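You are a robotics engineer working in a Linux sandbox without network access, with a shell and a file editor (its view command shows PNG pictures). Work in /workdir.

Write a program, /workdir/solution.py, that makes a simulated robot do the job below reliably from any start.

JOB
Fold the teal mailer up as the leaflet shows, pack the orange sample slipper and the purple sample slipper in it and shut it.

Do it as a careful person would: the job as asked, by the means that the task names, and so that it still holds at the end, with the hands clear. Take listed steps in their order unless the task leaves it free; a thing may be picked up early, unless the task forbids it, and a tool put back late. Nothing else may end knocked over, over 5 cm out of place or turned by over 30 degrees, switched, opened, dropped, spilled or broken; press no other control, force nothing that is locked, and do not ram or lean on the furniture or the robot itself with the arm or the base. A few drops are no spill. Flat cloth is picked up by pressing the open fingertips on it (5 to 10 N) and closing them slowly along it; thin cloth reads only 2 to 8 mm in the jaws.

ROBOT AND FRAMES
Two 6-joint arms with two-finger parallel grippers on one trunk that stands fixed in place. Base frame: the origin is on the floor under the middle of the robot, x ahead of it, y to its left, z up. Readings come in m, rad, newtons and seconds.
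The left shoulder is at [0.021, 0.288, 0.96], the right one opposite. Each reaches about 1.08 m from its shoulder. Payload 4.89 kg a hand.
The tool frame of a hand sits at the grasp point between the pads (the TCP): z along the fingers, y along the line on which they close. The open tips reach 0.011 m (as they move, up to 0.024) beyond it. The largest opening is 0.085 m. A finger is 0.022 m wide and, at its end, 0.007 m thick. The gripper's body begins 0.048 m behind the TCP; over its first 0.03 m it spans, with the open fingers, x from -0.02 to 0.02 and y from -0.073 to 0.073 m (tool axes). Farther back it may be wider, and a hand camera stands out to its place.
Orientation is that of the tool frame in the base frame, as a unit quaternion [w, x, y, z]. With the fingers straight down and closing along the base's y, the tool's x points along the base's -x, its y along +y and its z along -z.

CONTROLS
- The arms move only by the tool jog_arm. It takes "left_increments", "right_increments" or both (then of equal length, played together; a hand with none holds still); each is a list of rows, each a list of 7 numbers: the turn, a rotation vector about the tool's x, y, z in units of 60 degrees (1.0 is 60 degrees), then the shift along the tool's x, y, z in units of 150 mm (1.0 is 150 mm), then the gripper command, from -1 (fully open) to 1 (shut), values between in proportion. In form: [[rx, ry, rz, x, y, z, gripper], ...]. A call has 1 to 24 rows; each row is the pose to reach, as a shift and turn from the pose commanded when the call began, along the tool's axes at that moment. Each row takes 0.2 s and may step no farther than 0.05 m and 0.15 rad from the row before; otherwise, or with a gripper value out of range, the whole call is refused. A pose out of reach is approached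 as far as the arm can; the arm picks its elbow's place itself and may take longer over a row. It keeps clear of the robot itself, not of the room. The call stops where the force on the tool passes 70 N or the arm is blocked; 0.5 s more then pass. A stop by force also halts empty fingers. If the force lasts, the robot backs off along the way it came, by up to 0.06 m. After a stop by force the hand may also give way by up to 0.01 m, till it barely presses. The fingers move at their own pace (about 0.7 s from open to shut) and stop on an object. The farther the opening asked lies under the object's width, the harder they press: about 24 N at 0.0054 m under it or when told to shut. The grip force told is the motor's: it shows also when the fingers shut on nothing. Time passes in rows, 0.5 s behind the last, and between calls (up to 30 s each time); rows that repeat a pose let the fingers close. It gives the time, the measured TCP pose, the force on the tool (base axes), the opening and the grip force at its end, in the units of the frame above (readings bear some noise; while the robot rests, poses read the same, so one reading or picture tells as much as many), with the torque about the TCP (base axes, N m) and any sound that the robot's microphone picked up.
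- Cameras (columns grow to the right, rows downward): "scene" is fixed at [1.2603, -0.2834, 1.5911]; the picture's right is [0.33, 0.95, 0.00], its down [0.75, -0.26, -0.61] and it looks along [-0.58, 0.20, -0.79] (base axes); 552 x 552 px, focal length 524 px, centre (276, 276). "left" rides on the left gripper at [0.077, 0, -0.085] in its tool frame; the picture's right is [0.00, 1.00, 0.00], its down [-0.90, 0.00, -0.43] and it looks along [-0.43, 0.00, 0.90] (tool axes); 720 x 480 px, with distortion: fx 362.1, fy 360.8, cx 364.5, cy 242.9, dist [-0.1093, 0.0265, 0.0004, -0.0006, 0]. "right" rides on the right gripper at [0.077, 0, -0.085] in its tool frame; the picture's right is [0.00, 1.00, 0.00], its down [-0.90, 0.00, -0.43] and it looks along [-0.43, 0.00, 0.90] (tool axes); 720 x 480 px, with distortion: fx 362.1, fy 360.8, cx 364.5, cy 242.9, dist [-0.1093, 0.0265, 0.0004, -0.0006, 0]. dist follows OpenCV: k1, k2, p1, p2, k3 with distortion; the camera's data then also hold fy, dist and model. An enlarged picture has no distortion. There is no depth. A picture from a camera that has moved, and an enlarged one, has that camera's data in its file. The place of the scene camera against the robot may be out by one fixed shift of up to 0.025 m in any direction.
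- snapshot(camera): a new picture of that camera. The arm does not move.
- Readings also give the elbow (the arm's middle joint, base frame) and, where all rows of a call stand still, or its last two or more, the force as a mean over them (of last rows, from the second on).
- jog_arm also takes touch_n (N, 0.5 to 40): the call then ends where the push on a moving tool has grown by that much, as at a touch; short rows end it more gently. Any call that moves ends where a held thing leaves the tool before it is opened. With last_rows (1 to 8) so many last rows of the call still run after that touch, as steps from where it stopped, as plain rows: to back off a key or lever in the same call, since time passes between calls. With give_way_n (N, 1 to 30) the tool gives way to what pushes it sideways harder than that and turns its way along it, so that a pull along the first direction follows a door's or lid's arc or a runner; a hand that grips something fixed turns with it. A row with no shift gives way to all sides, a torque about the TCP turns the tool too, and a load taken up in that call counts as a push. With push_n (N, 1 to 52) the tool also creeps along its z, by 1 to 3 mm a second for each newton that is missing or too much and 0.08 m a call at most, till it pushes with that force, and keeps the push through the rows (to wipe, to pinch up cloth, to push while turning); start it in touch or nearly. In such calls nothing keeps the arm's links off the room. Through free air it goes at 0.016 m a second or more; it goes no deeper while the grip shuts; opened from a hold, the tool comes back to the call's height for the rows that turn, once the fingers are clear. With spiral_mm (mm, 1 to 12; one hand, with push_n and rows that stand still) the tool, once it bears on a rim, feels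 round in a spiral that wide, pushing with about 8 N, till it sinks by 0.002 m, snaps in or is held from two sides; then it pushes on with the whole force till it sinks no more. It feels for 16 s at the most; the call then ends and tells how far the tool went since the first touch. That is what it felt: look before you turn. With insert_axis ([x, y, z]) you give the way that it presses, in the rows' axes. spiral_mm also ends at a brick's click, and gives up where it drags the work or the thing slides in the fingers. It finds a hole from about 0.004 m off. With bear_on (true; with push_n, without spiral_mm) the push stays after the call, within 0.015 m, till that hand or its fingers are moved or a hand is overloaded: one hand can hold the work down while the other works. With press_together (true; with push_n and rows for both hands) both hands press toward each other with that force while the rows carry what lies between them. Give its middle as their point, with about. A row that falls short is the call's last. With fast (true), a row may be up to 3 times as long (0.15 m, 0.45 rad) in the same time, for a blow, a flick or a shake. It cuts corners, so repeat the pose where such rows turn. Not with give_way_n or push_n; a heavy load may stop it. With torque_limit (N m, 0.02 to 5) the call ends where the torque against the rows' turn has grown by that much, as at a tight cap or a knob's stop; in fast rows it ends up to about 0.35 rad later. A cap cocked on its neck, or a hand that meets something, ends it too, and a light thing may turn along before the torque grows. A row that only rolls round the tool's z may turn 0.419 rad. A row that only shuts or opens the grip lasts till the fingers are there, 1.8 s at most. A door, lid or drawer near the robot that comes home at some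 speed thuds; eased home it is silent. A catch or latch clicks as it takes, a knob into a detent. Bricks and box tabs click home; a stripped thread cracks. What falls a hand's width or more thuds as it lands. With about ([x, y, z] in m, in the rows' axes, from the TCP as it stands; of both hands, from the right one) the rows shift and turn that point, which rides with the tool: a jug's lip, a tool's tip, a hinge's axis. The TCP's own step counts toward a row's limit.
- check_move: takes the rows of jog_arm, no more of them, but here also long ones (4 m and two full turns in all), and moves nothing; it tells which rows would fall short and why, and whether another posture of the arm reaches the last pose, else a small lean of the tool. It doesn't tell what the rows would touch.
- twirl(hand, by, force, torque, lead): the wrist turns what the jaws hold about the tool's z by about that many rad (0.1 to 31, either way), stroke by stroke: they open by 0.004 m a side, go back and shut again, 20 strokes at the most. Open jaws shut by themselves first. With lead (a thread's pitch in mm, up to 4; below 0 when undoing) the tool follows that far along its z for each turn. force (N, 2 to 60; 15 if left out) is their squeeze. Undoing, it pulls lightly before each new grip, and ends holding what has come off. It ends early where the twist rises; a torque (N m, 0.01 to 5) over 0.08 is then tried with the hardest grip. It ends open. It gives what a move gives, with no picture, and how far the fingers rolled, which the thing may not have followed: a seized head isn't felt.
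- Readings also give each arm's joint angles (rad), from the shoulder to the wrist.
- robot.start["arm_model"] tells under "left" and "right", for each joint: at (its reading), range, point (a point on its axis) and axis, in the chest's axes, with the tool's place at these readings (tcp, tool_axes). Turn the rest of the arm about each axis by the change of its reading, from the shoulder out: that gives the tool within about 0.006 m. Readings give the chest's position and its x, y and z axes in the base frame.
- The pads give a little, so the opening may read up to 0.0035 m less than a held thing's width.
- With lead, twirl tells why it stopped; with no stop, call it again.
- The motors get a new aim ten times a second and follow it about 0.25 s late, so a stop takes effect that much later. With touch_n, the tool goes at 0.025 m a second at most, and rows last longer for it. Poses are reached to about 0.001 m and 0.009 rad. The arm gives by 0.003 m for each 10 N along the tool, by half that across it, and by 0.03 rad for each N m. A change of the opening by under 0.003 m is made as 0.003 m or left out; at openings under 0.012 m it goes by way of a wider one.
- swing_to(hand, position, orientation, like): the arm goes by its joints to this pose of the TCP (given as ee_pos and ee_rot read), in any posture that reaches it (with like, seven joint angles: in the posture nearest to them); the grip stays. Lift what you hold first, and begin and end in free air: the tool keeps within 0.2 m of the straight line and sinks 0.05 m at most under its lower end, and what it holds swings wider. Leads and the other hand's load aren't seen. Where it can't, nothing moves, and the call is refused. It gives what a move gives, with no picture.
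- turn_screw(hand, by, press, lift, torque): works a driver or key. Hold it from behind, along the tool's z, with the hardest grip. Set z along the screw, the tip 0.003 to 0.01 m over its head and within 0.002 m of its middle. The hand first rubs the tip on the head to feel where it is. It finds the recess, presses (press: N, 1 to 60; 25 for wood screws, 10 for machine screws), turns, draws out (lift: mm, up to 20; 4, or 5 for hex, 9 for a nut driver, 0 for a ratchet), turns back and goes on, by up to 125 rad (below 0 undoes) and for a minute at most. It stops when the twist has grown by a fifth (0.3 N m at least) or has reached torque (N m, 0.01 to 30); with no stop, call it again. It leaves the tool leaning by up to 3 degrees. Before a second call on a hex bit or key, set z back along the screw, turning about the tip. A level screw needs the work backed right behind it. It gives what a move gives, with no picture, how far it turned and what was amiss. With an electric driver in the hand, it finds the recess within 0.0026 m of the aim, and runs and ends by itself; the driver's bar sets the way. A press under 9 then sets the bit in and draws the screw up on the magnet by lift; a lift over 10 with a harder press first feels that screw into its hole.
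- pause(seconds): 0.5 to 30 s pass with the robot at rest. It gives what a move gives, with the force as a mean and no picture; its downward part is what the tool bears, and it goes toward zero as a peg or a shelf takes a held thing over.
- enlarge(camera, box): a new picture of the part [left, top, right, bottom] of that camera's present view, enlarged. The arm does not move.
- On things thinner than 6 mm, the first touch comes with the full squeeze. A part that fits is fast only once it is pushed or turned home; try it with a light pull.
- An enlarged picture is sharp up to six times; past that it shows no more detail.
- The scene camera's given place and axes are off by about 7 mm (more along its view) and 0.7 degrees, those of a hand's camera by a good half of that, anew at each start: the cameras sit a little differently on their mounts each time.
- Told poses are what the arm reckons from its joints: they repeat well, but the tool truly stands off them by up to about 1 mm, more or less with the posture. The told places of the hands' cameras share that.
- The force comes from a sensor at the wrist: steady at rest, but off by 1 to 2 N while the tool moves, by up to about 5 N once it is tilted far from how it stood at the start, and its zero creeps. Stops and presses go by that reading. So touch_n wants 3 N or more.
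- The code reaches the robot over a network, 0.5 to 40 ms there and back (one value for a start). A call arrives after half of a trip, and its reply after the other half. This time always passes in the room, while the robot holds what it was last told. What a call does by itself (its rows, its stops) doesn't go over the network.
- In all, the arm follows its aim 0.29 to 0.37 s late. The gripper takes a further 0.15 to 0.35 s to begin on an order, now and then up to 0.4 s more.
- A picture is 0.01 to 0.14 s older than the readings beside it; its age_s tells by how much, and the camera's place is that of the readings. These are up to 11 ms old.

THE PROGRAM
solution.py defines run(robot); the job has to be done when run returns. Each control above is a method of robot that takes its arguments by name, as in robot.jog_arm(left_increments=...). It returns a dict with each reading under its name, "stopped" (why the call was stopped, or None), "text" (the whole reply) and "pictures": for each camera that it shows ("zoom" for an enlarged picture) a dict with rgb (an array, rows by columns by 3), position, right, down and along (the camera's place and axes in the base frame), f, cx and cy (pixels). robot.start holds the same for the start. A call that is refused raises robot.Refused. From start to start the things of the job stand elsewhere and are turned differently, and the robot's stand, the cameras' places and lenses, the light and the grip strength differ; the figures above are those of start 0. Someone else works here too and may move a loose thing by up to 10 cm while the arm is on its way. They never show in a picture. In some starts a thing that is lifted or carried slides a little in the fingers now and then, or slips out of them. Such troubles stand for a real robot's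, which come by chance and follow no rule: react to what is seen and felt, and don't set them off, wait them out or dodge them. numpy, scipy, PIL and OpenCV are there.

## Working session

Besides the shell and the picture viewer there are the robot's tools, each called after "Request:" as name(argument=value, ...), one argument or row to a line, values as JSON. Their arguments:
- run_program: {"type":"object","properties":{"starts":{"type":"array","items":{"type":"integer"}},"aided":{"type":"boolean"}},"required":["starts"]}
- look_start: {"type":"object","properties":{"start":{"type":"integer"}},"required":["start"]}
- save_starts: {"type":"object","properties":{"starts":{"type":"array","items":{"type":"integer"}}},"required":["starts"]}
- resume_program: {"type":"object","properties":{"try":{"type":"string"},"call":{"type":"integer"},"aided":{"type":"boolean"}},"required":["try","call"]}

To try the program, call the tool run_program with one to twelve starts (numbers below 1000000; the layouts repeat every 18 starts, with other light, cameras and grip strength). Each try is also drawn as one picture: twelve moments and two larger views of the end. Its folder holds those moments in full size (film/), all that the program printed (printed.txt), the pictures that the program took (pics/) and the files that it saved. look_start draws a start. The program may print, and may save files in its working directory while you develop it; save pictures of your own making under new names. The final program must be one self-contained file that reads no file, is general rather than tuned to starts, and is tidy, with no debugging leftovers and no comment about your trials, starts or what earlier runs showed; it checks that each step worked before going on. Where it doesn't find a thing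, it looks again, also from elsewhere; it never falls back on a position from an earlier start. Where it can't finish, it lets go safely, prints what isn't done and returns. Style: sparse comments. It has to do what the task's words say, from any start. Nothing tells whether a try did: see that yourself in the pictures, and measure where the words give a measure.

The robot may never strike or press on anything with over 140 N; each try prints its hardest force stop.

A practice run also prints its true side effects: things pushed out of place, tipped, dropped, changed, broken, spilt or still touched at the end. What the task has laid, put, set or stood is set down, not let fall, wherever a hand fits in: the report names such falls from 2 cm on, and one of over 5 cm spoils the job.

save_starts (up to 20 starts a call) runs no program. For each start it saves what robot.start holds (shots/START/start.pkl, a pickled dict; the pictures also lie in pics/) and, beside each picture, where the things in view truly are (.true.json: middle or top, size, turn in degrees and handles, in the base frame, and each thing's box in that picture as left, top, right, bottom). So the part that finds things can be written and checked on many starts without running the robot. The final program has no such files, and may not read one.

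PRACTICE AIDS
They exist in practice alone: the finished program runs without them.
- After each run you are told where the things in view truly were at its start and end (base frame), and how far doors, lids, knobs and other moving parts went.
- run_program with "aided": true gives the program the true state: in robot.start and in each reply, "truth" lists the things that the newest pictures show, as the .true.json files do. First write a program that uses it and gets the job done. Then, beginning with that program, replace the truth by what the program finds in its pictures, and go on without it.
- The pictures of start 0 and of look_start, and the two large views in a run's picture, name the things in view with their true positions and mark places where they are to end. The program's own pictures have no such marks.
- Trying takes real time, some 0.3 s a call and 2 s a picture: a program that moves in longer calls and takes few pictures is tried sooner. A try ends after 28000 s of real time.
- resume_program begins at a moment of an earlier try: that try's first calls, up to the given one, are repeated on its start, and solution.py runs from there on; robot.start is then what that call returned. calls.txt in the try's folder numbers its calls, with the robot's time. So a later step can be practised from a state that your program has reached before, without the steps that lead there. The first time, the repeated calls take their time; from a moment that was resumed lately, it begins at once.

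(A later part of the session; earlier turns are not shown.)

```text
truly, at the end (base frame, m): teal mailer middle [0.508, 0.011, 0.741], turned -89.0 degrees; teal mailer right wall top middle [0.51, -0.086, 0.807], turned to 87.0 degrees (shut 90.0, open 0.0); teal mailer left wall top middle [0.507, 0.109, 0.807], turned to 86.4 degrees (shut 90.0, open 0.0); teal mailer right lid wing middle [0.509, -0.078, 0.78], turned to 91.2 degrees (shut 90.0, open 0.0); teal mailer left lid wing middle [0.507, 0.1, 0.78], turned to 91.1 degrees (shut 90.0, open 0.0); teal mailer right outer wall middle [0.51, -0.09, 0.774], turned to 89.6 degrees (shut 90.0, open 0.0); teal mailer left outer wall middle [0.507, 0.112, 0.774], turned to 89.6 degrees (shut 90.0, open 0.0); teal mailer right inner wall middle [0.509, -0.083, 0.775], turned to 92.3 degrees (shut 90.0, open 0.0); teal mailer left inner wall middle [0.507, 0.105, 0.775], turned to 93.0 degrees (shut 90.0, open 0.0); teal mailer lid middle [0.509, 0.011, 0.804], turned to 91.2 degrees (shut 90.0, open 0.0); teal mailer front wall middle [0.44, 0.01, 0.774], turned to 89.4 degrees (shut 90.0, open 0.0); teal mailer tuck flap middle [0.444, 0.01, 0.773], turned to 88.3 degrees (shut 90.0, open 0.0); teal mailer back wall middle [0.575, 0.012, 0.774], turned to 90.8 degrees (shut 90.0, open 0.0)
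truly, parts that move: teal mailer tuck flap turns from 90 (shut) to 0 (open) degrees: -0 at the start, -0 to 110.4 on the way, 88.3 at the end; teal mailer lid turns from 90 (shut) to 0 (open) degrees: 0 at the start, -11.3 to 91.2 on the way, 91.2 at the end; teal mailer right lid wing turns from 90 (shut) to 0 (open) degrees: 0 at the start, 0 to 172 on the way, 91.2 at the end; teal mailer left lid wing turns from 90 (shut) to 0 (open) degrees: 0 at the start, 0 to 172 on the way, 91.1 at the end; teal mailer back wall turns from 90 (shut) to 0 (open) degrees: -0 at the start, -0 to 161.5 on the way, 90.8 at the end; teal mailer left front ear turns from 90 (shut) to 0 (open) degrees: -0 at the start, -78.9 to 168.8 on the way, 89.6 at the end; teal mailer right back ear turns from 90 (shut) to 0 (open) degrees: 0 at the start, -70.8 to 165.2 on the way, 89.6 at the end; teal mailer left inner wall turns from 90 (shut) to 0 (open) degrees: 0 at the start, 0 to 109.4 on the way, 93 at the end
The mailer is folded, packed and shut.

start 157: the program ran to its end; ended at 794 s after 449 calls; force stops 0; side effects: none; picture: runs/075_start157/film.png
truly, at the start (base frame, m): teal mailer middle [0.779, 0.025, 0.741], turned 13.0 degrees; orange sample slipper middle [0.4, -0.007, 0.761], turned -103.0 degrees; teal mailer inside top [0.778, 0.029, 0.743], turned 13.0 degrees; purple sample slipper middle [1.065, 0.185, 0.761], turned 26.0 degrees; mailer leaflet middle [0.713, 0.483, 0.873], turned -1.0 degrees; teal mailer tuck flap middle [0.715, 0.311, 0.741], turned to -0.0 degrees (shut 90.0, open 0.0); teal mailer left lid wing middle [0.624, 0.195, 0.741], turned to 0.0 degrees (shut 90.0, open 0.0); teal mailer lid middle [0.736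, 0.219, 0.741], turned to -0.0 degrees (shut 90.0, open 0.0); teal mailer left inner wall middle [0.58, -0.02, 0.741], turned to 0.0 degrees (shut 90.0, open 0.0); teal mailer left front ear middle [0.676, -0.099, 0.741], turned to -0.0 degrees (shut 90.0, open 0.0); teal mailer left wall top middle [0.614, -0.012, 0.741], turned to 0.0 degrees (shut 90.0, open 0.0); teal mailer left outer wall middle [0.649, -0.004, 0.741], turned to 0.0 degrees (shut 90.0, open 0.0); teal mailer right lid wing middle [0.847, 0.245, 0.741], turned to 0.0 degrees (shut 90.0, open 0.0); teal mailer back wall middle [0.757, 0.123, 0.741], turned to -0.0 degrees (shut 90.0, open 0.0); teal mailer left back ear middle [0.633, 0.093, 0.741], turned to 0.0 degrees (shut 90.0, open 0.0); teal mailer front wall middle [0.801, -0.072, 0.741], turned to 0.0 degrees (shut 90.0, open 0.0)
truly, at the end (base frame, m): teal mailer middle [0.518, 0.002, 0.741], turned -89.0 degrees; teal mailer left wall top middle [0.516, 0.1, 0.807], turned to 85.6 degrees (shut 90.0, open 0.0); teal mailer right wall top middle [0.521, -0.095, 0.807], turned to 86.4 degrees (shut 90.0, open 0.0); teal mailer left lid wing middle [0.516, 0.091, 0.78], turned to 91.2 degrees (shut 90.0, open 0.0); teal mailer right lid wing middle [0.52, -0.087, 0.78], turned to 91.1 degrees (shut 90.0, open 0.0); teal mailer left outer wall middle [0.516, 0.103, 0.774], turned to 89.6 degrees (shut 90.0, open 0.0); teal mailer left inner wall middle [0.516, 0.096, 0.775], turned to 93.7 degrees (shut 90.0, open 0.0); teal mailer right outer wall middle [0.521, -0.099, 0.774], turned to 89.6 degrees (shut 90.0, open 0.0); teal mailer right inner wall middle [0.521, -0.091, 0.775], turned to 93.0 degrees (shut 90.0, open 0.0); teal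 mailer lid middle [0.519, 0.002, 0.804], turned to 91.2 degrees (shut 90.0, open 0.0); teal mailer front wall middle [0.45, 0.001, 0.774], turned to 89.4 degrees (shut 90.0, open 0.0); teal mailer tuck flap middle [0.454, 0.001, 0.773], turned to 88.4 degrees (shut 90.0, open 0.0); teal mailer back wall middle [0.585, 0.004, 0.774], turned to 90.8 degrees (shut 90.0, open 0.0)
truly, parts that move: teal mailer tuck flap turns from 90 (shut) to 0 (open) degrees: -0 at the start, -0 to 108.3 on the way, 88.4 at the end; teal mailer left lid wing turns from 90 (shut) to 0 (open) degrees: 0 at the start, 0 to 172 on the way, 91.2 at the end; teal mailer lid turns from 90 (shut) to 0 (open) degrees: -0 at the start, -11.6 to 91.2 on the way, 91.2 at the end; teal mailer left inner wall turns from 90 (shut) to 0 (open) degrees: 0 at the start, 0 to 111.2 on the way, 93.7 at the end; teal mailer left front ear turns from 90 (shut) to 0 (open) degrees: -0 at the start, -78.9 to 169.9 on the way, 89.6 at the end; teal mailer left wall top turns from 90 (shut) to 0 (open) degrees: 0 at the start, 0 to 99.2 on the way, 85.6 at the end; teal mailer left outer wall turns from 90 (shut) to 0 (open) degrees: 0 at the start, 0 to 90.4 on the way, 89.6 at the end; teal mailer right lid wing turns from 90 (shut) to 0 (open) degrees: 0 at the start, 0 to 172 on the way, 91.1 at the end
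The mailer is folded, packed and shut.

start 158: the program ran to its end; ended at 758 s after 425 calls; force stops 0; side effects: none; picture: runs/075_start158/film.png
truly, at the start (base frame, m): teal mailer middle [0.732, 0.121, 0.741], turned 14.0 degrees; orange sample slipper middle [0.388, 0.255, 0.761], turned 83.0 degrees; teal mailer inside top [0.731, 0.125, 0.743], turned 14.0 degrees; purple sample slipper middle [1.028, 0.281, 0.761], turned -6.0 degrees; mailer leaflet middle [0.715, 0.627, 0.873], turned 3.0 degrees; teal mailer tuck flap middle [0.662, 0.405, 0.741], turned to -0.0 degrees (shut 90.0, open 0.0); teal mailer left front ear middle [0.632, -0.006, 0.741], turned to -0.0 degrees (shut 90.0, open 0.0); teal mailer left inner wall middle [0.534, 0.071, 0.741], turned to 0.0 degrees (shut 90.0, open 0.0); teal mailer left wall top middle [0.568, 0.08, 0.741], turned to 0.0 degrees (shut 90.0, open 0.0); teal mailer left lid wing middle [0.574, 0.287, 0.741], turned to 0.0 degrees (shut 90.0, open 0.0); teal mailer left outer wall middle [0.603, 0.089, 0.741], turned to 0.0 degrees (shut 90.0, open 0.0); teal mailer lid middle [0.685, 0.313, 0.741], turned to -0.0 degrees (shut 90.0, open 0.0); teal mailer front wall middle [0.756, 0.024, 0.741], turned to 0.0 degrees (shut 90.0, open 0.0); teal mailer right lid wing middle [0.795, 0.342, 0.741], turned to 0.0 degrees (shut 90.0, open 0.0); teal mailer left back ear middle [0.585, 0.186, 0.741], turned to 0.0 degrees (shut 90.0, open 0.0); teal mailer back wall middle [0.708, 0.218, 0.741], turned to -0.0 degrees (shut 90.0, open 0.0)
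truly, at the end (base frame, m): teal mailer middle [0.47, 0.085, 0.741], turned -90.0 degrees; teal mailer right wall top middle [0.469, -0.013, 0.807], turned to 85.8 degrees (shut 90.0, open 0.0); teal mailer left wall top middle [0.471, 0.182, 0.807], turned to 88.4 degrees (shut 90.0, open 0.0); teal mailer right lid wing middle [0.469, -0.004, 0.78], turned to 90.9 degrees (shut 90.0, open 0.0); teal mailer right outer wall middle [0.469, -0.016, 0.774], turned to 89.6 degrees (shut 90.0, open 0.0); teal mailer left lid wing middle [0.471, 0.174, 0.78], turned to 90.6 degrees (shut 90.0, open 0.0); teal mailer right inner wall middle [0.469, -0.009, 0.775], turned to 93.5 degrees (shut 90.0, open 0.0); teal mailer left outer wall middle [0.471, 0.186, 0.774], turned to 89.6 degrees (shut 90.0, open 0.0); teal mailer left inner wall middle [0.471, 0.179, 0.775], turned to 91.0 degrees (shut 90.0, open 0.0); teal mailer lid middle [0.47, 0.085, 0.804], turned to 91.1 degrees (shut 90.0, open 0.0); teal mailer front wall middle [0.402, 0.085, 0.774], turned to 89.3 degrees (shut 90.0, open 0.0); teal mailer tuck flap middle [0.405, 0.085, 0.773], turned to 88.5 degrees (shut 90.0, open 0.0); teal mailer back wall middle [0.537, 0.084, 0.774], turned to 90.9 degrees (shut 90.0, open 0.0)
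truly, parts that move: teal mailer tuck flap turns from 90 (shut) to 0 (open) degrees: -0 at the start, -0 to 108.3 on the way, 88.5 at the end; teal mailer left front ear turns from 90 (shut) to 0 (open) degrees: -0 at the start, -78.9 to 169.6 on the way, 89.6 at the end; teal mailer left inner wall turns from 90 (shut) to 0 (open) degrees: 0 at the start, 0 to 110.7 on the way, 91 at the end; teal mailer left wall top turns from 90 (shut) to 0 (open) degrees: 0 at the start, 0 to 99 on the way, 88.4 at the end; teal mailer left lid wing turns from 90 (shut) to 0 (open) degrees: 0 at the start, 0 to 172 on the way, 90.6 at the end; teal mailer left outer wall turns from 90 (shut) to 0 (open) degrees: 0 at the start, -0.1 to 90.4 on the way, 89.6 at the end; teal mailer lid turns from 90 (shut) to 0 (open) degrees: -0 at the start, -10.7 to 91.1 on the way, 91.1 at the end; teal mailer front wall turns from 90 (shut) to 0 (open) degrees: 0 at the start, 0 to 162.1 on the way, 89.3 at the end
The mailer is folded, packed and shut.

start 159: the program ran to its end; ended at 897 s after 496 calls; force stops 0; side effects: none; picture: runs/075_start159/film.png
truly, at the start (base frame, m): teal mailer middle [0.729, 0.195, 0.741], turned 35.0 degrees; orange sample slipper middle [0.405, 0.159, 0.761], turned 123.0 degrees; teal mailer inside top [0.727, 0.198, 0.743], turned 35.0 degrees; purple sample slipper middle [1.037, 0.318, 0.761], turned -74.0 degrees; teal mailer tuck flap middle [0.561, 0.435, 0.741], turned to -0.0 degrees (shut 90.0, open 0.0); teal mailer left lid wing middle [0.521, 0.293, 0.741], turned to 0.0 degrees (shut 90.0, open 0.0); teal mailer left front ear middle [0.681, 0.041, 0.741], turned to -0.0 degrees (shut 90.0, open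 0.0); teal mailer lid middle [0.615, 0.357, 0.741], turned to -0.0 degrees (shut 90.0, open 0.0); teal mailer left inner wall middle [0.562, 0.077, 0.741], turned to 0.0 degrees (shut 90.0, open 0.0); mailer leaflet middle [0.652, 0.613, 0.873], turned 4.0 degrees; teal mailer left wall top middle [0.591, 0.098, 0.741], turned to 0.0 degrees (shut 90.0, open 0.0); teal mailer left outer wall middle [0.62, 0.118, 0.741], turned to 0.0 degrees (shut 90.0, open 0.0); teal mailer left back ear middle [0.568, 0.202, 0.741], turned to 0.0 degrees (shut 90.0, open 0.0); teal mailer right lid wing middle [0.708, 0.424, 0.741], turned to 0.0 degrees (shut 90.0, open 0.0); teal mailer back wall middle [0.672, 0.277, 0.741], turned to -0.0 degrees (shut 90.0, open 0.0); teal mailer front wall middle [0.787, 0.113, 0.741], turned to 0.0 degrees (shut 90.0, open 0.0)
truly, at the end (base frame, m): teal mailer middle [0.455, 0.107, 0.741], turned -90.0 degrees; teal mailer right wall top middle [0.456, 0.009, 0.807], turned to 86.1 degrees (shut 90.0, open 0.0); teal mailer left wall top middle [0.454, 0.204, 0.807], turned to 88.8 degrees (shut 90.0, open 0.0); teal mailer right lid wing middle [0.456, 0.017, 0.78], turned to 89.4 degrees (shut 90.0, open 0.0); teal mailer left lid wing middle [0.454, 0.196, 0.78], turned to 89.9 degrees (shut 90.0, open 0.0); teal mailer right outer wall middle [0.456, 0.006, 0.774], turned to 89.6 degrees (shut 90.0, open 0.0); teal mailer right inner wall middle [0.456, 0.013, 0.775], turned to 93.2 degrees (shut 90.0, open 0.0); teal mailer left outer wall middle [0.454, 0.208, 0.774], turned to 89.6 degrees (shut 90.0, open 0.0); teal mailer left inner wall middle [0.454, 0.201, 0.775], turned to 90.6 degrees (shut 90.0, open 0.0); teal mailer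 lid middle [0.456, 0.107, 0.804], turned to 91.1 degrees (shut 90.0, open 0.0); teal mailer front wall middle [0.387, 0.106, 0.774], turned to 89.3 degrees (shut 90.0, open 0.0); teal mailer tuck flap middle [0.39, 0.106, 0.773], turned to 88.5 degrees (shut 90.0, open 0.0); teal mailer back wall middle [0.522, 0.107, 0.774], turned to 90.9 degrees (shut 90.0, open 0.0)
truly, parts that move: teal mailer tuck flap turns from 90 (shut) to 0 (open) degrees: -0 at the start, -0 to 107.1 on the way, 88.5 at the end; teal mailer left lid wing turns from 90 (shut) to 0 (open) degrees: 0 at the start, 0 to 171.2 on the way, 89.9 at the end; teal mailer left front ear turns from 90 (shut) to 0 (open) degrees: -0 at the start, -78.9 to 170.3 on the way, 89.6 at the end; teal mailer lid turns from 90 (shut) to 0 (open) degrees: -0 at the start, -10.7 to 91.2 on the way, 91.1 at the end; teal mailer left inner wall turns from 90 (shut) to 0 (open) degrees: 0 at the start, 0 to 111.7 on the way, 90.6 at the end; teal mailer left wall top turns from 90 (shut) to 0 (open) degrees: 0 at the start, 0 to 99.5 on the way, 88.8 at the end; teal mailer left outer wall turns from 90 (shut) to 0 (open) degrees: 0 at the start, 0 to 90.4 on the way, 89.6 at the end; teal mailer left back ear turns from 90 (shut) to 0 (open) degrees: 0 at the start, -69.6 to 165 on the way, 89.6 at the end
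The mailer is folded, packed and shut.

start 163: the program ran to its end; ended at 891 s after 507 calls; force stops 0; side effects: none; picture: runs/075_start163/film.png
truly, at the start (base frame, m): teal mailer middle [0.662, -0.501, 0.741], turned -53.0 degrees; orange sample slipper middle [0.421, -0.221, 0.761], turned 97.0 degrees; teal mailer inside top [0.666, -0.498, 0.743], turned -53.0 degrees; purple sample slipper middle [0.932, -0.678, 0.761], turned 154.0 degrees; teal mailer left front ear middle [0.506, -0.459, 0.741], turned to -0.0 degrees (shut 90.0, open 0.0); teal mailer front wall middle [0.583, -0.561, 0.741], turned to 0.0 degrees (shut 90.0, open 0.0); teal mailer left outer wall middle [0.582, -0.394, 0.741], turned to 0.0 degrees (shut 90.0, open 0.0); teal mailer left wall top middle [0.56, -0.366, 0.741], turned to 0.0 degrees (shut 90.0, open 0.0); teal mailer left inner wall middle [0.539, -0.338, 0.741], turned to 0.0 degrees (shut 90.0, open 0.0); teal mailer right front ear middle [0.661, -0.662, 0.741], turned to -0.0 degrees (shut 90.0, open 0.0); mailer leaflet middle [0.909, -0.122, 0.873], turned -47.0 degrees; teal mailer right outer wall middle [0.743, -0.607, 0.741], turned to 0.0 degrees (shut 90.0, open 0.0); teal mailer left back ear middle [0.664, -0.339, 0.741], turned to 0.0 degrees (shut 90.0, open 0.0); teal mailer left lid wing middle [0.753, -0.289, 0.741], turned to 0.0 degrees (shut 90.0, open 0.0); teal mailer back wall middle [0.742, -0.44, 0.741], turned to -0.0 degrees (shut 90.0, open 0.0); teal mailer right wall top middle [0.765, -0.635, 0.741], turned to 0.0 degrees (shut 90.0, open 0.0)
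truly, at the end (base frame, m): teal mailer middle [0.522, -0.212, 0.741], turned -113.0 degrees; teal mailer right wall top middle [0.484, -0.302, 0.807], turned to 86.2 degrees (shut 90.0, open 0.0); teal mailer left wall top middle [0.561, -0.122, 0.807], turned to 83.3 degrees (shut 90.0, open 0.0); teal mailer right lid wing middle [0.488, -0.294, 0.78], turned to 90.6 degrees (shut 90.0, open 0.0); teal mailer right outer wall middle [0.483, -0.305, 0.774], turned to 89.6 degrees (shut 90.0, open 0.0); teal mailer right inner wall middle [0.486, -0.298, 0.775], turned to 93.1 degrees (shut 90.0, open 0.0); teal mailer left lid wing middle [0.557, -0.129, 0.78], turned to 89.3 degrees (shut 90.0, open 0.0); teal mailer lid middle [0.523, -0.212, 0.804], turned to 91.1 degrees (shut 90.0, open 0.0); teal mailer left inner wall middle [0.559, -0.125, 0.775], turned to 96.1 degrees (shut 90.0, open 0.0); teal mailer left outer wall middle [0.562, -0.119, 0.774], turned to 89.6 degrees (shut 90.0, open 0.0); teal mailer front wall middle [0.46, -0.185, 0.774], turned to 89.3 degrees (shut 90.0, open 0.0); teal mailer tuck flap middle [0.463, -0.186, 0.773], turned to 88.5 degrees (shut 90.0, open 0.0); teal mailer back wall middle [0.584, -0.238, 0.774], turned to 90.9 degrees (shut 90.0, open 0.0)
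truly, parts that move: teal mailer left front ear turns from 90 (shut) to 0 (open) degrees: -0 at the start, -78.9 to 166.5 on the way, 89.6 at the end; teal mailer front wall turns from 90 (shut) to 0 (open) degrees: 0 at the start, 0 to 162.3 on the way, 89.3 at the end; teal mailer left outer wall turns from 90 (shut) to 0 (open) degrees: 0 at the start, -0.1 to 90.4 on the way, 89.6 at the end; teal mailer left wall top turns from 90 (shut) to 0 (open) degrees: 0 at the start, 0 to 99.3 on the way, 83.3 at the end; teal mailer left inner wall turns from 90 (shut) to 0 (open) degrees: 0 at the start, 0 to 110.8 on the way, 96.1 at the end; teal mailer right front ear turns from 90 (shut) to 0 (open) degrees: -0 at the start, -78.9 to 168.6 on the way, 89.6 at the end; teal mailer right outer wall turns from 90 (shut) to 0 (open) degrees: 0 at the start, 0 to 90.3 on the way, 89.6 at the end; teal mailer left back ear turns from 90 (shut) to 0 (open) degrees: 0 at the start, -70.1 to 169.1 on the way, 89.6 at the end
The mailer is folded, packed and shut.

start 170: the program ran to its end; ended at 837 s after 461 calls; force stops 0; side effects: none; picture: runs/075_start170/film.png
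truly, at the start (base frame, m): teal mailer middle [0.709, -0.325, 0.741], turned -44.0 degrees; orange sample slipper middle [0.427, -0.06, 0.761], turned 153.0 degrees; teal mailer inside top [0.712, -0.322, 0.743], turned -44.0 degrees; purple sample slipper middle [0.908, -0.556, 0.761], turned -43.0 degrees; teal mailer left inner wall middle [0.561, -0.184, 0.741], turned to 0.0 degrees (shut 90.0, open 0.0); teal mailer left wall top middle [0.586, -0.208, 0.741], turned to 0.0 degrees (shut 90.0, open 0.0); teal mailer left back ear middle [0.684, -0.165, 0.741], turned to 0.0 degrees (shut 90.0, open 0.0); teal mailer left outer wall middle [0.612, -0.233, 0.741], turned to 0.0 degrees (shut 90.0, open 0.0); teal mailer left lid wing middle [0.764, -0.101, 0.741], turned to 0.0 degrees (shut 90.0, open 0.0); teal mailer left front ear middle [0.548, -0.308, 0.741], turned to -0.0 degrees (shut 90.0, open 0.0); teal mailer front wall middle [0.64, -0.397, 0.741], turned to 0.0 degrees (shut 90.0, open 0.0); teal mailer back wall middle [0.778, -0.252, 0.741], turned to -0.0 degrees (shut 90.0, open 0.0)
truly, at the end (base frame, m): teal mailer middle [0.507, -0.034, 0.741], turned -91.0 degrees; teal mailer left wall top middle [0.509, 0.064, 0.807], turned to 85.3 degrees (shut 90.0, open 0.0); teal mailer right wall top middle [0.505, -0.131, 0.807], turned to 87.4 degrees (shut 90.0, open 0.0); teal mailer left lid wing middle [0.508, 0.056, 0.78], turned to 89.1 degrees (shut 90.0, open 0.0); teal mailer right lid wing middle [0.505, -0.124, 0.78], turned to 89.1 degrees (shut 90.0, open 0.0); teal mailer left outer wall middle [0.509, 0.067, 0.774], turned to 89.6 degrees (shut 90.0, open 0.0); teal mailer left inner wall middle [0.509, 0.06, 0.775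], turned to 94.1 degrees (shut 90.0, open 0.0); teal mailer right outer wall middle [0.505, -0.135, 0.774], turned to 89.6 degrees (shut 90.0, open 0.0); teal mailer right inner wall middle [0.505, -0.128, 0.775], turned to 91.9 degrees (shut 90.0, open 0.0); teal mailer lid middle [0.507, -0.034, 0.804], turned to 91.1 degrees (shut 90.0, open 0.0); teal mailer front wall middle [0.439, -0.032, 0.774], turned to 89.3 degrees (shut 90.0, open 0.0); teal mailer tuck flap middle [0.442, -0.032, 0.773], turned to 88.6 degrees (shut 90.0, open 0.0); teal mailer back wall middle [0.574, -0.035, 0.774], turned to 91.0 degrees (shut 90.0, open 0.0)
truly, parts that move: teal mailer left inner wall turns from 90 (shut) to 0 (open) degrees: 0 at the start, 0 to 109.9 on the way, 94.1 at the end; teal mailer left wall top turns from 90 (shut) to 0 (open) degrees: 0 at the start, 0 to 99.4 on the way, 85.3 at the end; teal mailer left back ear turns from 90 (shut) to 0 (open) degrees: 0 at the start, -64.1 to 168.3 on the way, 89.6 at the end; teal mailer left outer wall turns from 90 (shut) to 0 (open) degrees: 0 at the start, 0 to 90.4 on the way, 89.6 at the end; teal mailer left lid wing turns from 90 (shut) to 0 (open) degrees: 0 at the start, 0 to 164.8 on the way, 89.1 at the end; teal mailer left front ear turns from 90 (shut) to 0 (open) degrees: -0 at the start, -78.9 to 167.8 on the way, 89.6 at the end; teal mailer front wall turns from 90 (shut) to 0 (open) degrees: 0 at the start, 0 to 162.2 on the way, 89.3 at the end; teal mailer back wall turns from 90 (shut) to 0 (open) degrees: -0 at the start, -0 to 159.9 on the way, 91 at the end
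The mailer is folded, packed and shut.

start 181: the program ran to its end; ended at 1274 s after 727 calls; force stops 0; side effects: none; picture: runs/075_start181/film.png
truly, at the start (base frame, m): teal mailer middle [0.662, -0.501, 0.741], turned -53.0 degrees; orange sample slipper middle [0.421, -0.221, 0.761], turned 97.0 degrees; teal mailer inside top [0.666, -0.498, 0.743], turned -53.0 degrees; purple sample slipper middle [0.932, -0.678, 0.761], turned 154.0 degrees; teal mailer left front ear middle [0.506, -0.459, 0.741], turned to -0.0 degrees (shut 90.0, open 0.0); teal mailer front wall middle [0.583, -0.561, 0.741], turned to 0.0 degrees (shut 90.0, open 0.0); teal mailer left outer wall middle [0.582, -0.394, 0.741], turned to 0.0 degrees (shut 90.0, open 0.0); teal mailer left wall top middle [0.56, -0.366, 0.741], turned to 0.0 degrees (shut 90.0, open 0.0); teal mailer left inner wall middle [0.539, -0.338, 0.741], turned to 0.0 degrees (shut 90.0, open 0.0); mailer leaflet middle [0.909, -0.122, 0.873], turned -47.0 degrees; teal mailer left back ear middle [0.664, -0.339, 0.741], turned to 0.0 degrees (shut 90.0, open 0.0); teal mailer left lid wing middle [0.753, -0.289, 0.741], turned to 0.0 degrees (shut 90.0, open 0.0); teal mailer right front ear middle [0.661, -0.662, 0.741], turned to -0.0 degrees (shut 90.0, open 0.0); teal mailer back wall middle [0.742, -0.44, 0.741], turned to -0.0 degrees (shut 90.0, open 0.0); teal mailer right outer wall middle [0.743, -0.607, 0.741], turned to 0.0 degrees (shut 90.0, open 0.0)
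truly, at the end (base frame, m): teal mailer middle [0.459, -0.186, 0.741], turned -84.0 degrees; purple sample slipper middle [0.441, -0.178, 0.764], turned -175.0 degrees; teal mailer tuck flap middle [0.387, -0.193, 0.872], turned to 46.4 degrees (shut 90.0, open 0.0); teal mailer left lid wing middle [0.447, -0.096, 0.823], turned to 88.3 degrees (shut 90.0, open 0.0); teal mailer right lid wing middle [0.464, -0.275, 0.823], turned to 90.7 degrees (shut 90.0, open 0.0); teal mailer left wall top middle [0.45, -0.088, 0.807], turned to 80.7 degrees (shut 90.0, open 0.0); teal mailer right wall top middle [0.468, -0.283, 0.807], turned to 87.0 degrees (shut 90.0, open 0.0); teal mailer lid middle [0.47, -0.185, 0.843], turned to 55.5 degrees (shut 90.0, open 0.0); teal mailer left outer wall middle [0.449, -0.085, 0.774], turned to 89.7 degrees (shut 90.0, open 0.0); teal mailer left inner wall middle [0.45, -0.092, 0.776], turned to 98.6 degrees (shut 90.0, open 0.0); teal mailer right outer wall middle [0.469, -0.286, 0.774], turned to 89.6 degrees (shut 90.0, open 0.0); teal mailer right inner wall middle [0.468, -0.279, 0.775], turned to 92.3 degrees (shut 90.0, open 0.0); teal mailer front wall middle [0.392, -0.192, 0.774], turned to 91.0 degrees (shut 90.0, open 0.0); teal mailer back wall middle [0.526, -0.179, 0.774], turned to 91.2 degrees (shut 90.0, open 0.0)
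truly, parts that move: teal mailer left front ear turns from 90 (shut) to 0 (open) degrees: -0 at the start, -78.9 to 166 on the way, 89.6 at the end; teal mailer front wall turns from 90 (shut) to 0 (open) degrees: 0 at the start, 0 to 162.3 on the way, 91 at the end; teal mailer left outer wall turns from 90 (shut) to 0 (open) degrees: 0 at the start, 0 to 90.3 on the way, 89.7 at the end; teal mailer left wall top turns from 90 (shut) to 0 (open) degrees: 0 at the start, -0.7 to 98.4 on the way, 80.7 at the end; teal mailer left inner wall turns from 90 (shut) to 0 (open) degrees: 0 at the start, -1.1 to 110.8 on the way, 98.6 at the end; teal mailer left back ear turns from 90 (shut) to 0 (open) degrees: 0 at the start, -70.8 to 169.3 on the way, 89.6 at the end; teal mailer left lid wing turns from 90 (shut) to 0 (open) degrees: 0 at the start, 0 to 167.7 on the way, 88.3 at the end; teal mailer right front ear turns from 90 (shut) to 0 (open) degrees: -0 at the start, -78.9 to 168.4 on the way, 89.6 at the end
shutting the lid: a move was stopped (stopped in row 2 (right hand): the held thing left the tool; the commanded pose is now the measured one)
Not done: shutting the lid
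```

```bash
cd /workdir && ls && ls dev && wc -l src/*
```

```text
data
dev
pics
runs
shots
solution.py
src
start0
__pycache__
a.py
aided.py
back.json
build.py
corners.pkl
d.sh
data.py
devtools.py
drops.py
dry.py
dry2.py
ed.py
ends.py
grips.py
hands.py
l.sh
lay.py
lib0.py
mc.sh
mont.py
mz.py
old_e_steps.py
p.sh
p1.py
packstate.pkl
r.sh
rec.py
redrop.json
resume.py
s_back.py
s_drag.py
s_drop.py
s_grip.py
s_knock.py
s_pack.py
s_probe.py
s_redrop.py
sides.py
solution_058.py
solution_066.py
solution_071.py
solution_075.py
src_051
src_054
src_057
src_058
src_066
src_068
src_070
src_071
src_075
st.py
stance.py
steps.py
t1.py
t10.py
t11.py
t12.py
t13.py
t14.py
t14.sh
t15.py
t16.py
t17.py
t18.py
t19.py
t2.py
t20.py
t21.py
t22.py
t23.py
t3.py
t4.py
t5.py
t6.py
t7.py
t8.py
t9.py
top.py
v1.py
v2.py
v3.py
vis0.py
      0 src/__pycache__
    298 src/a_geometry.py
    247 src/b_motion.py
    202 src/c_paths.py
    151 src/d_views.py
    284 src/e_fit.py
    204 src/f_sight.py
    294 src/g_steps.py
    131 src/h_plan.py
    214 src/i_pack.py
    147 src/j_job.py
   2172 totalwc: src/__pycache__: Is a directory
```

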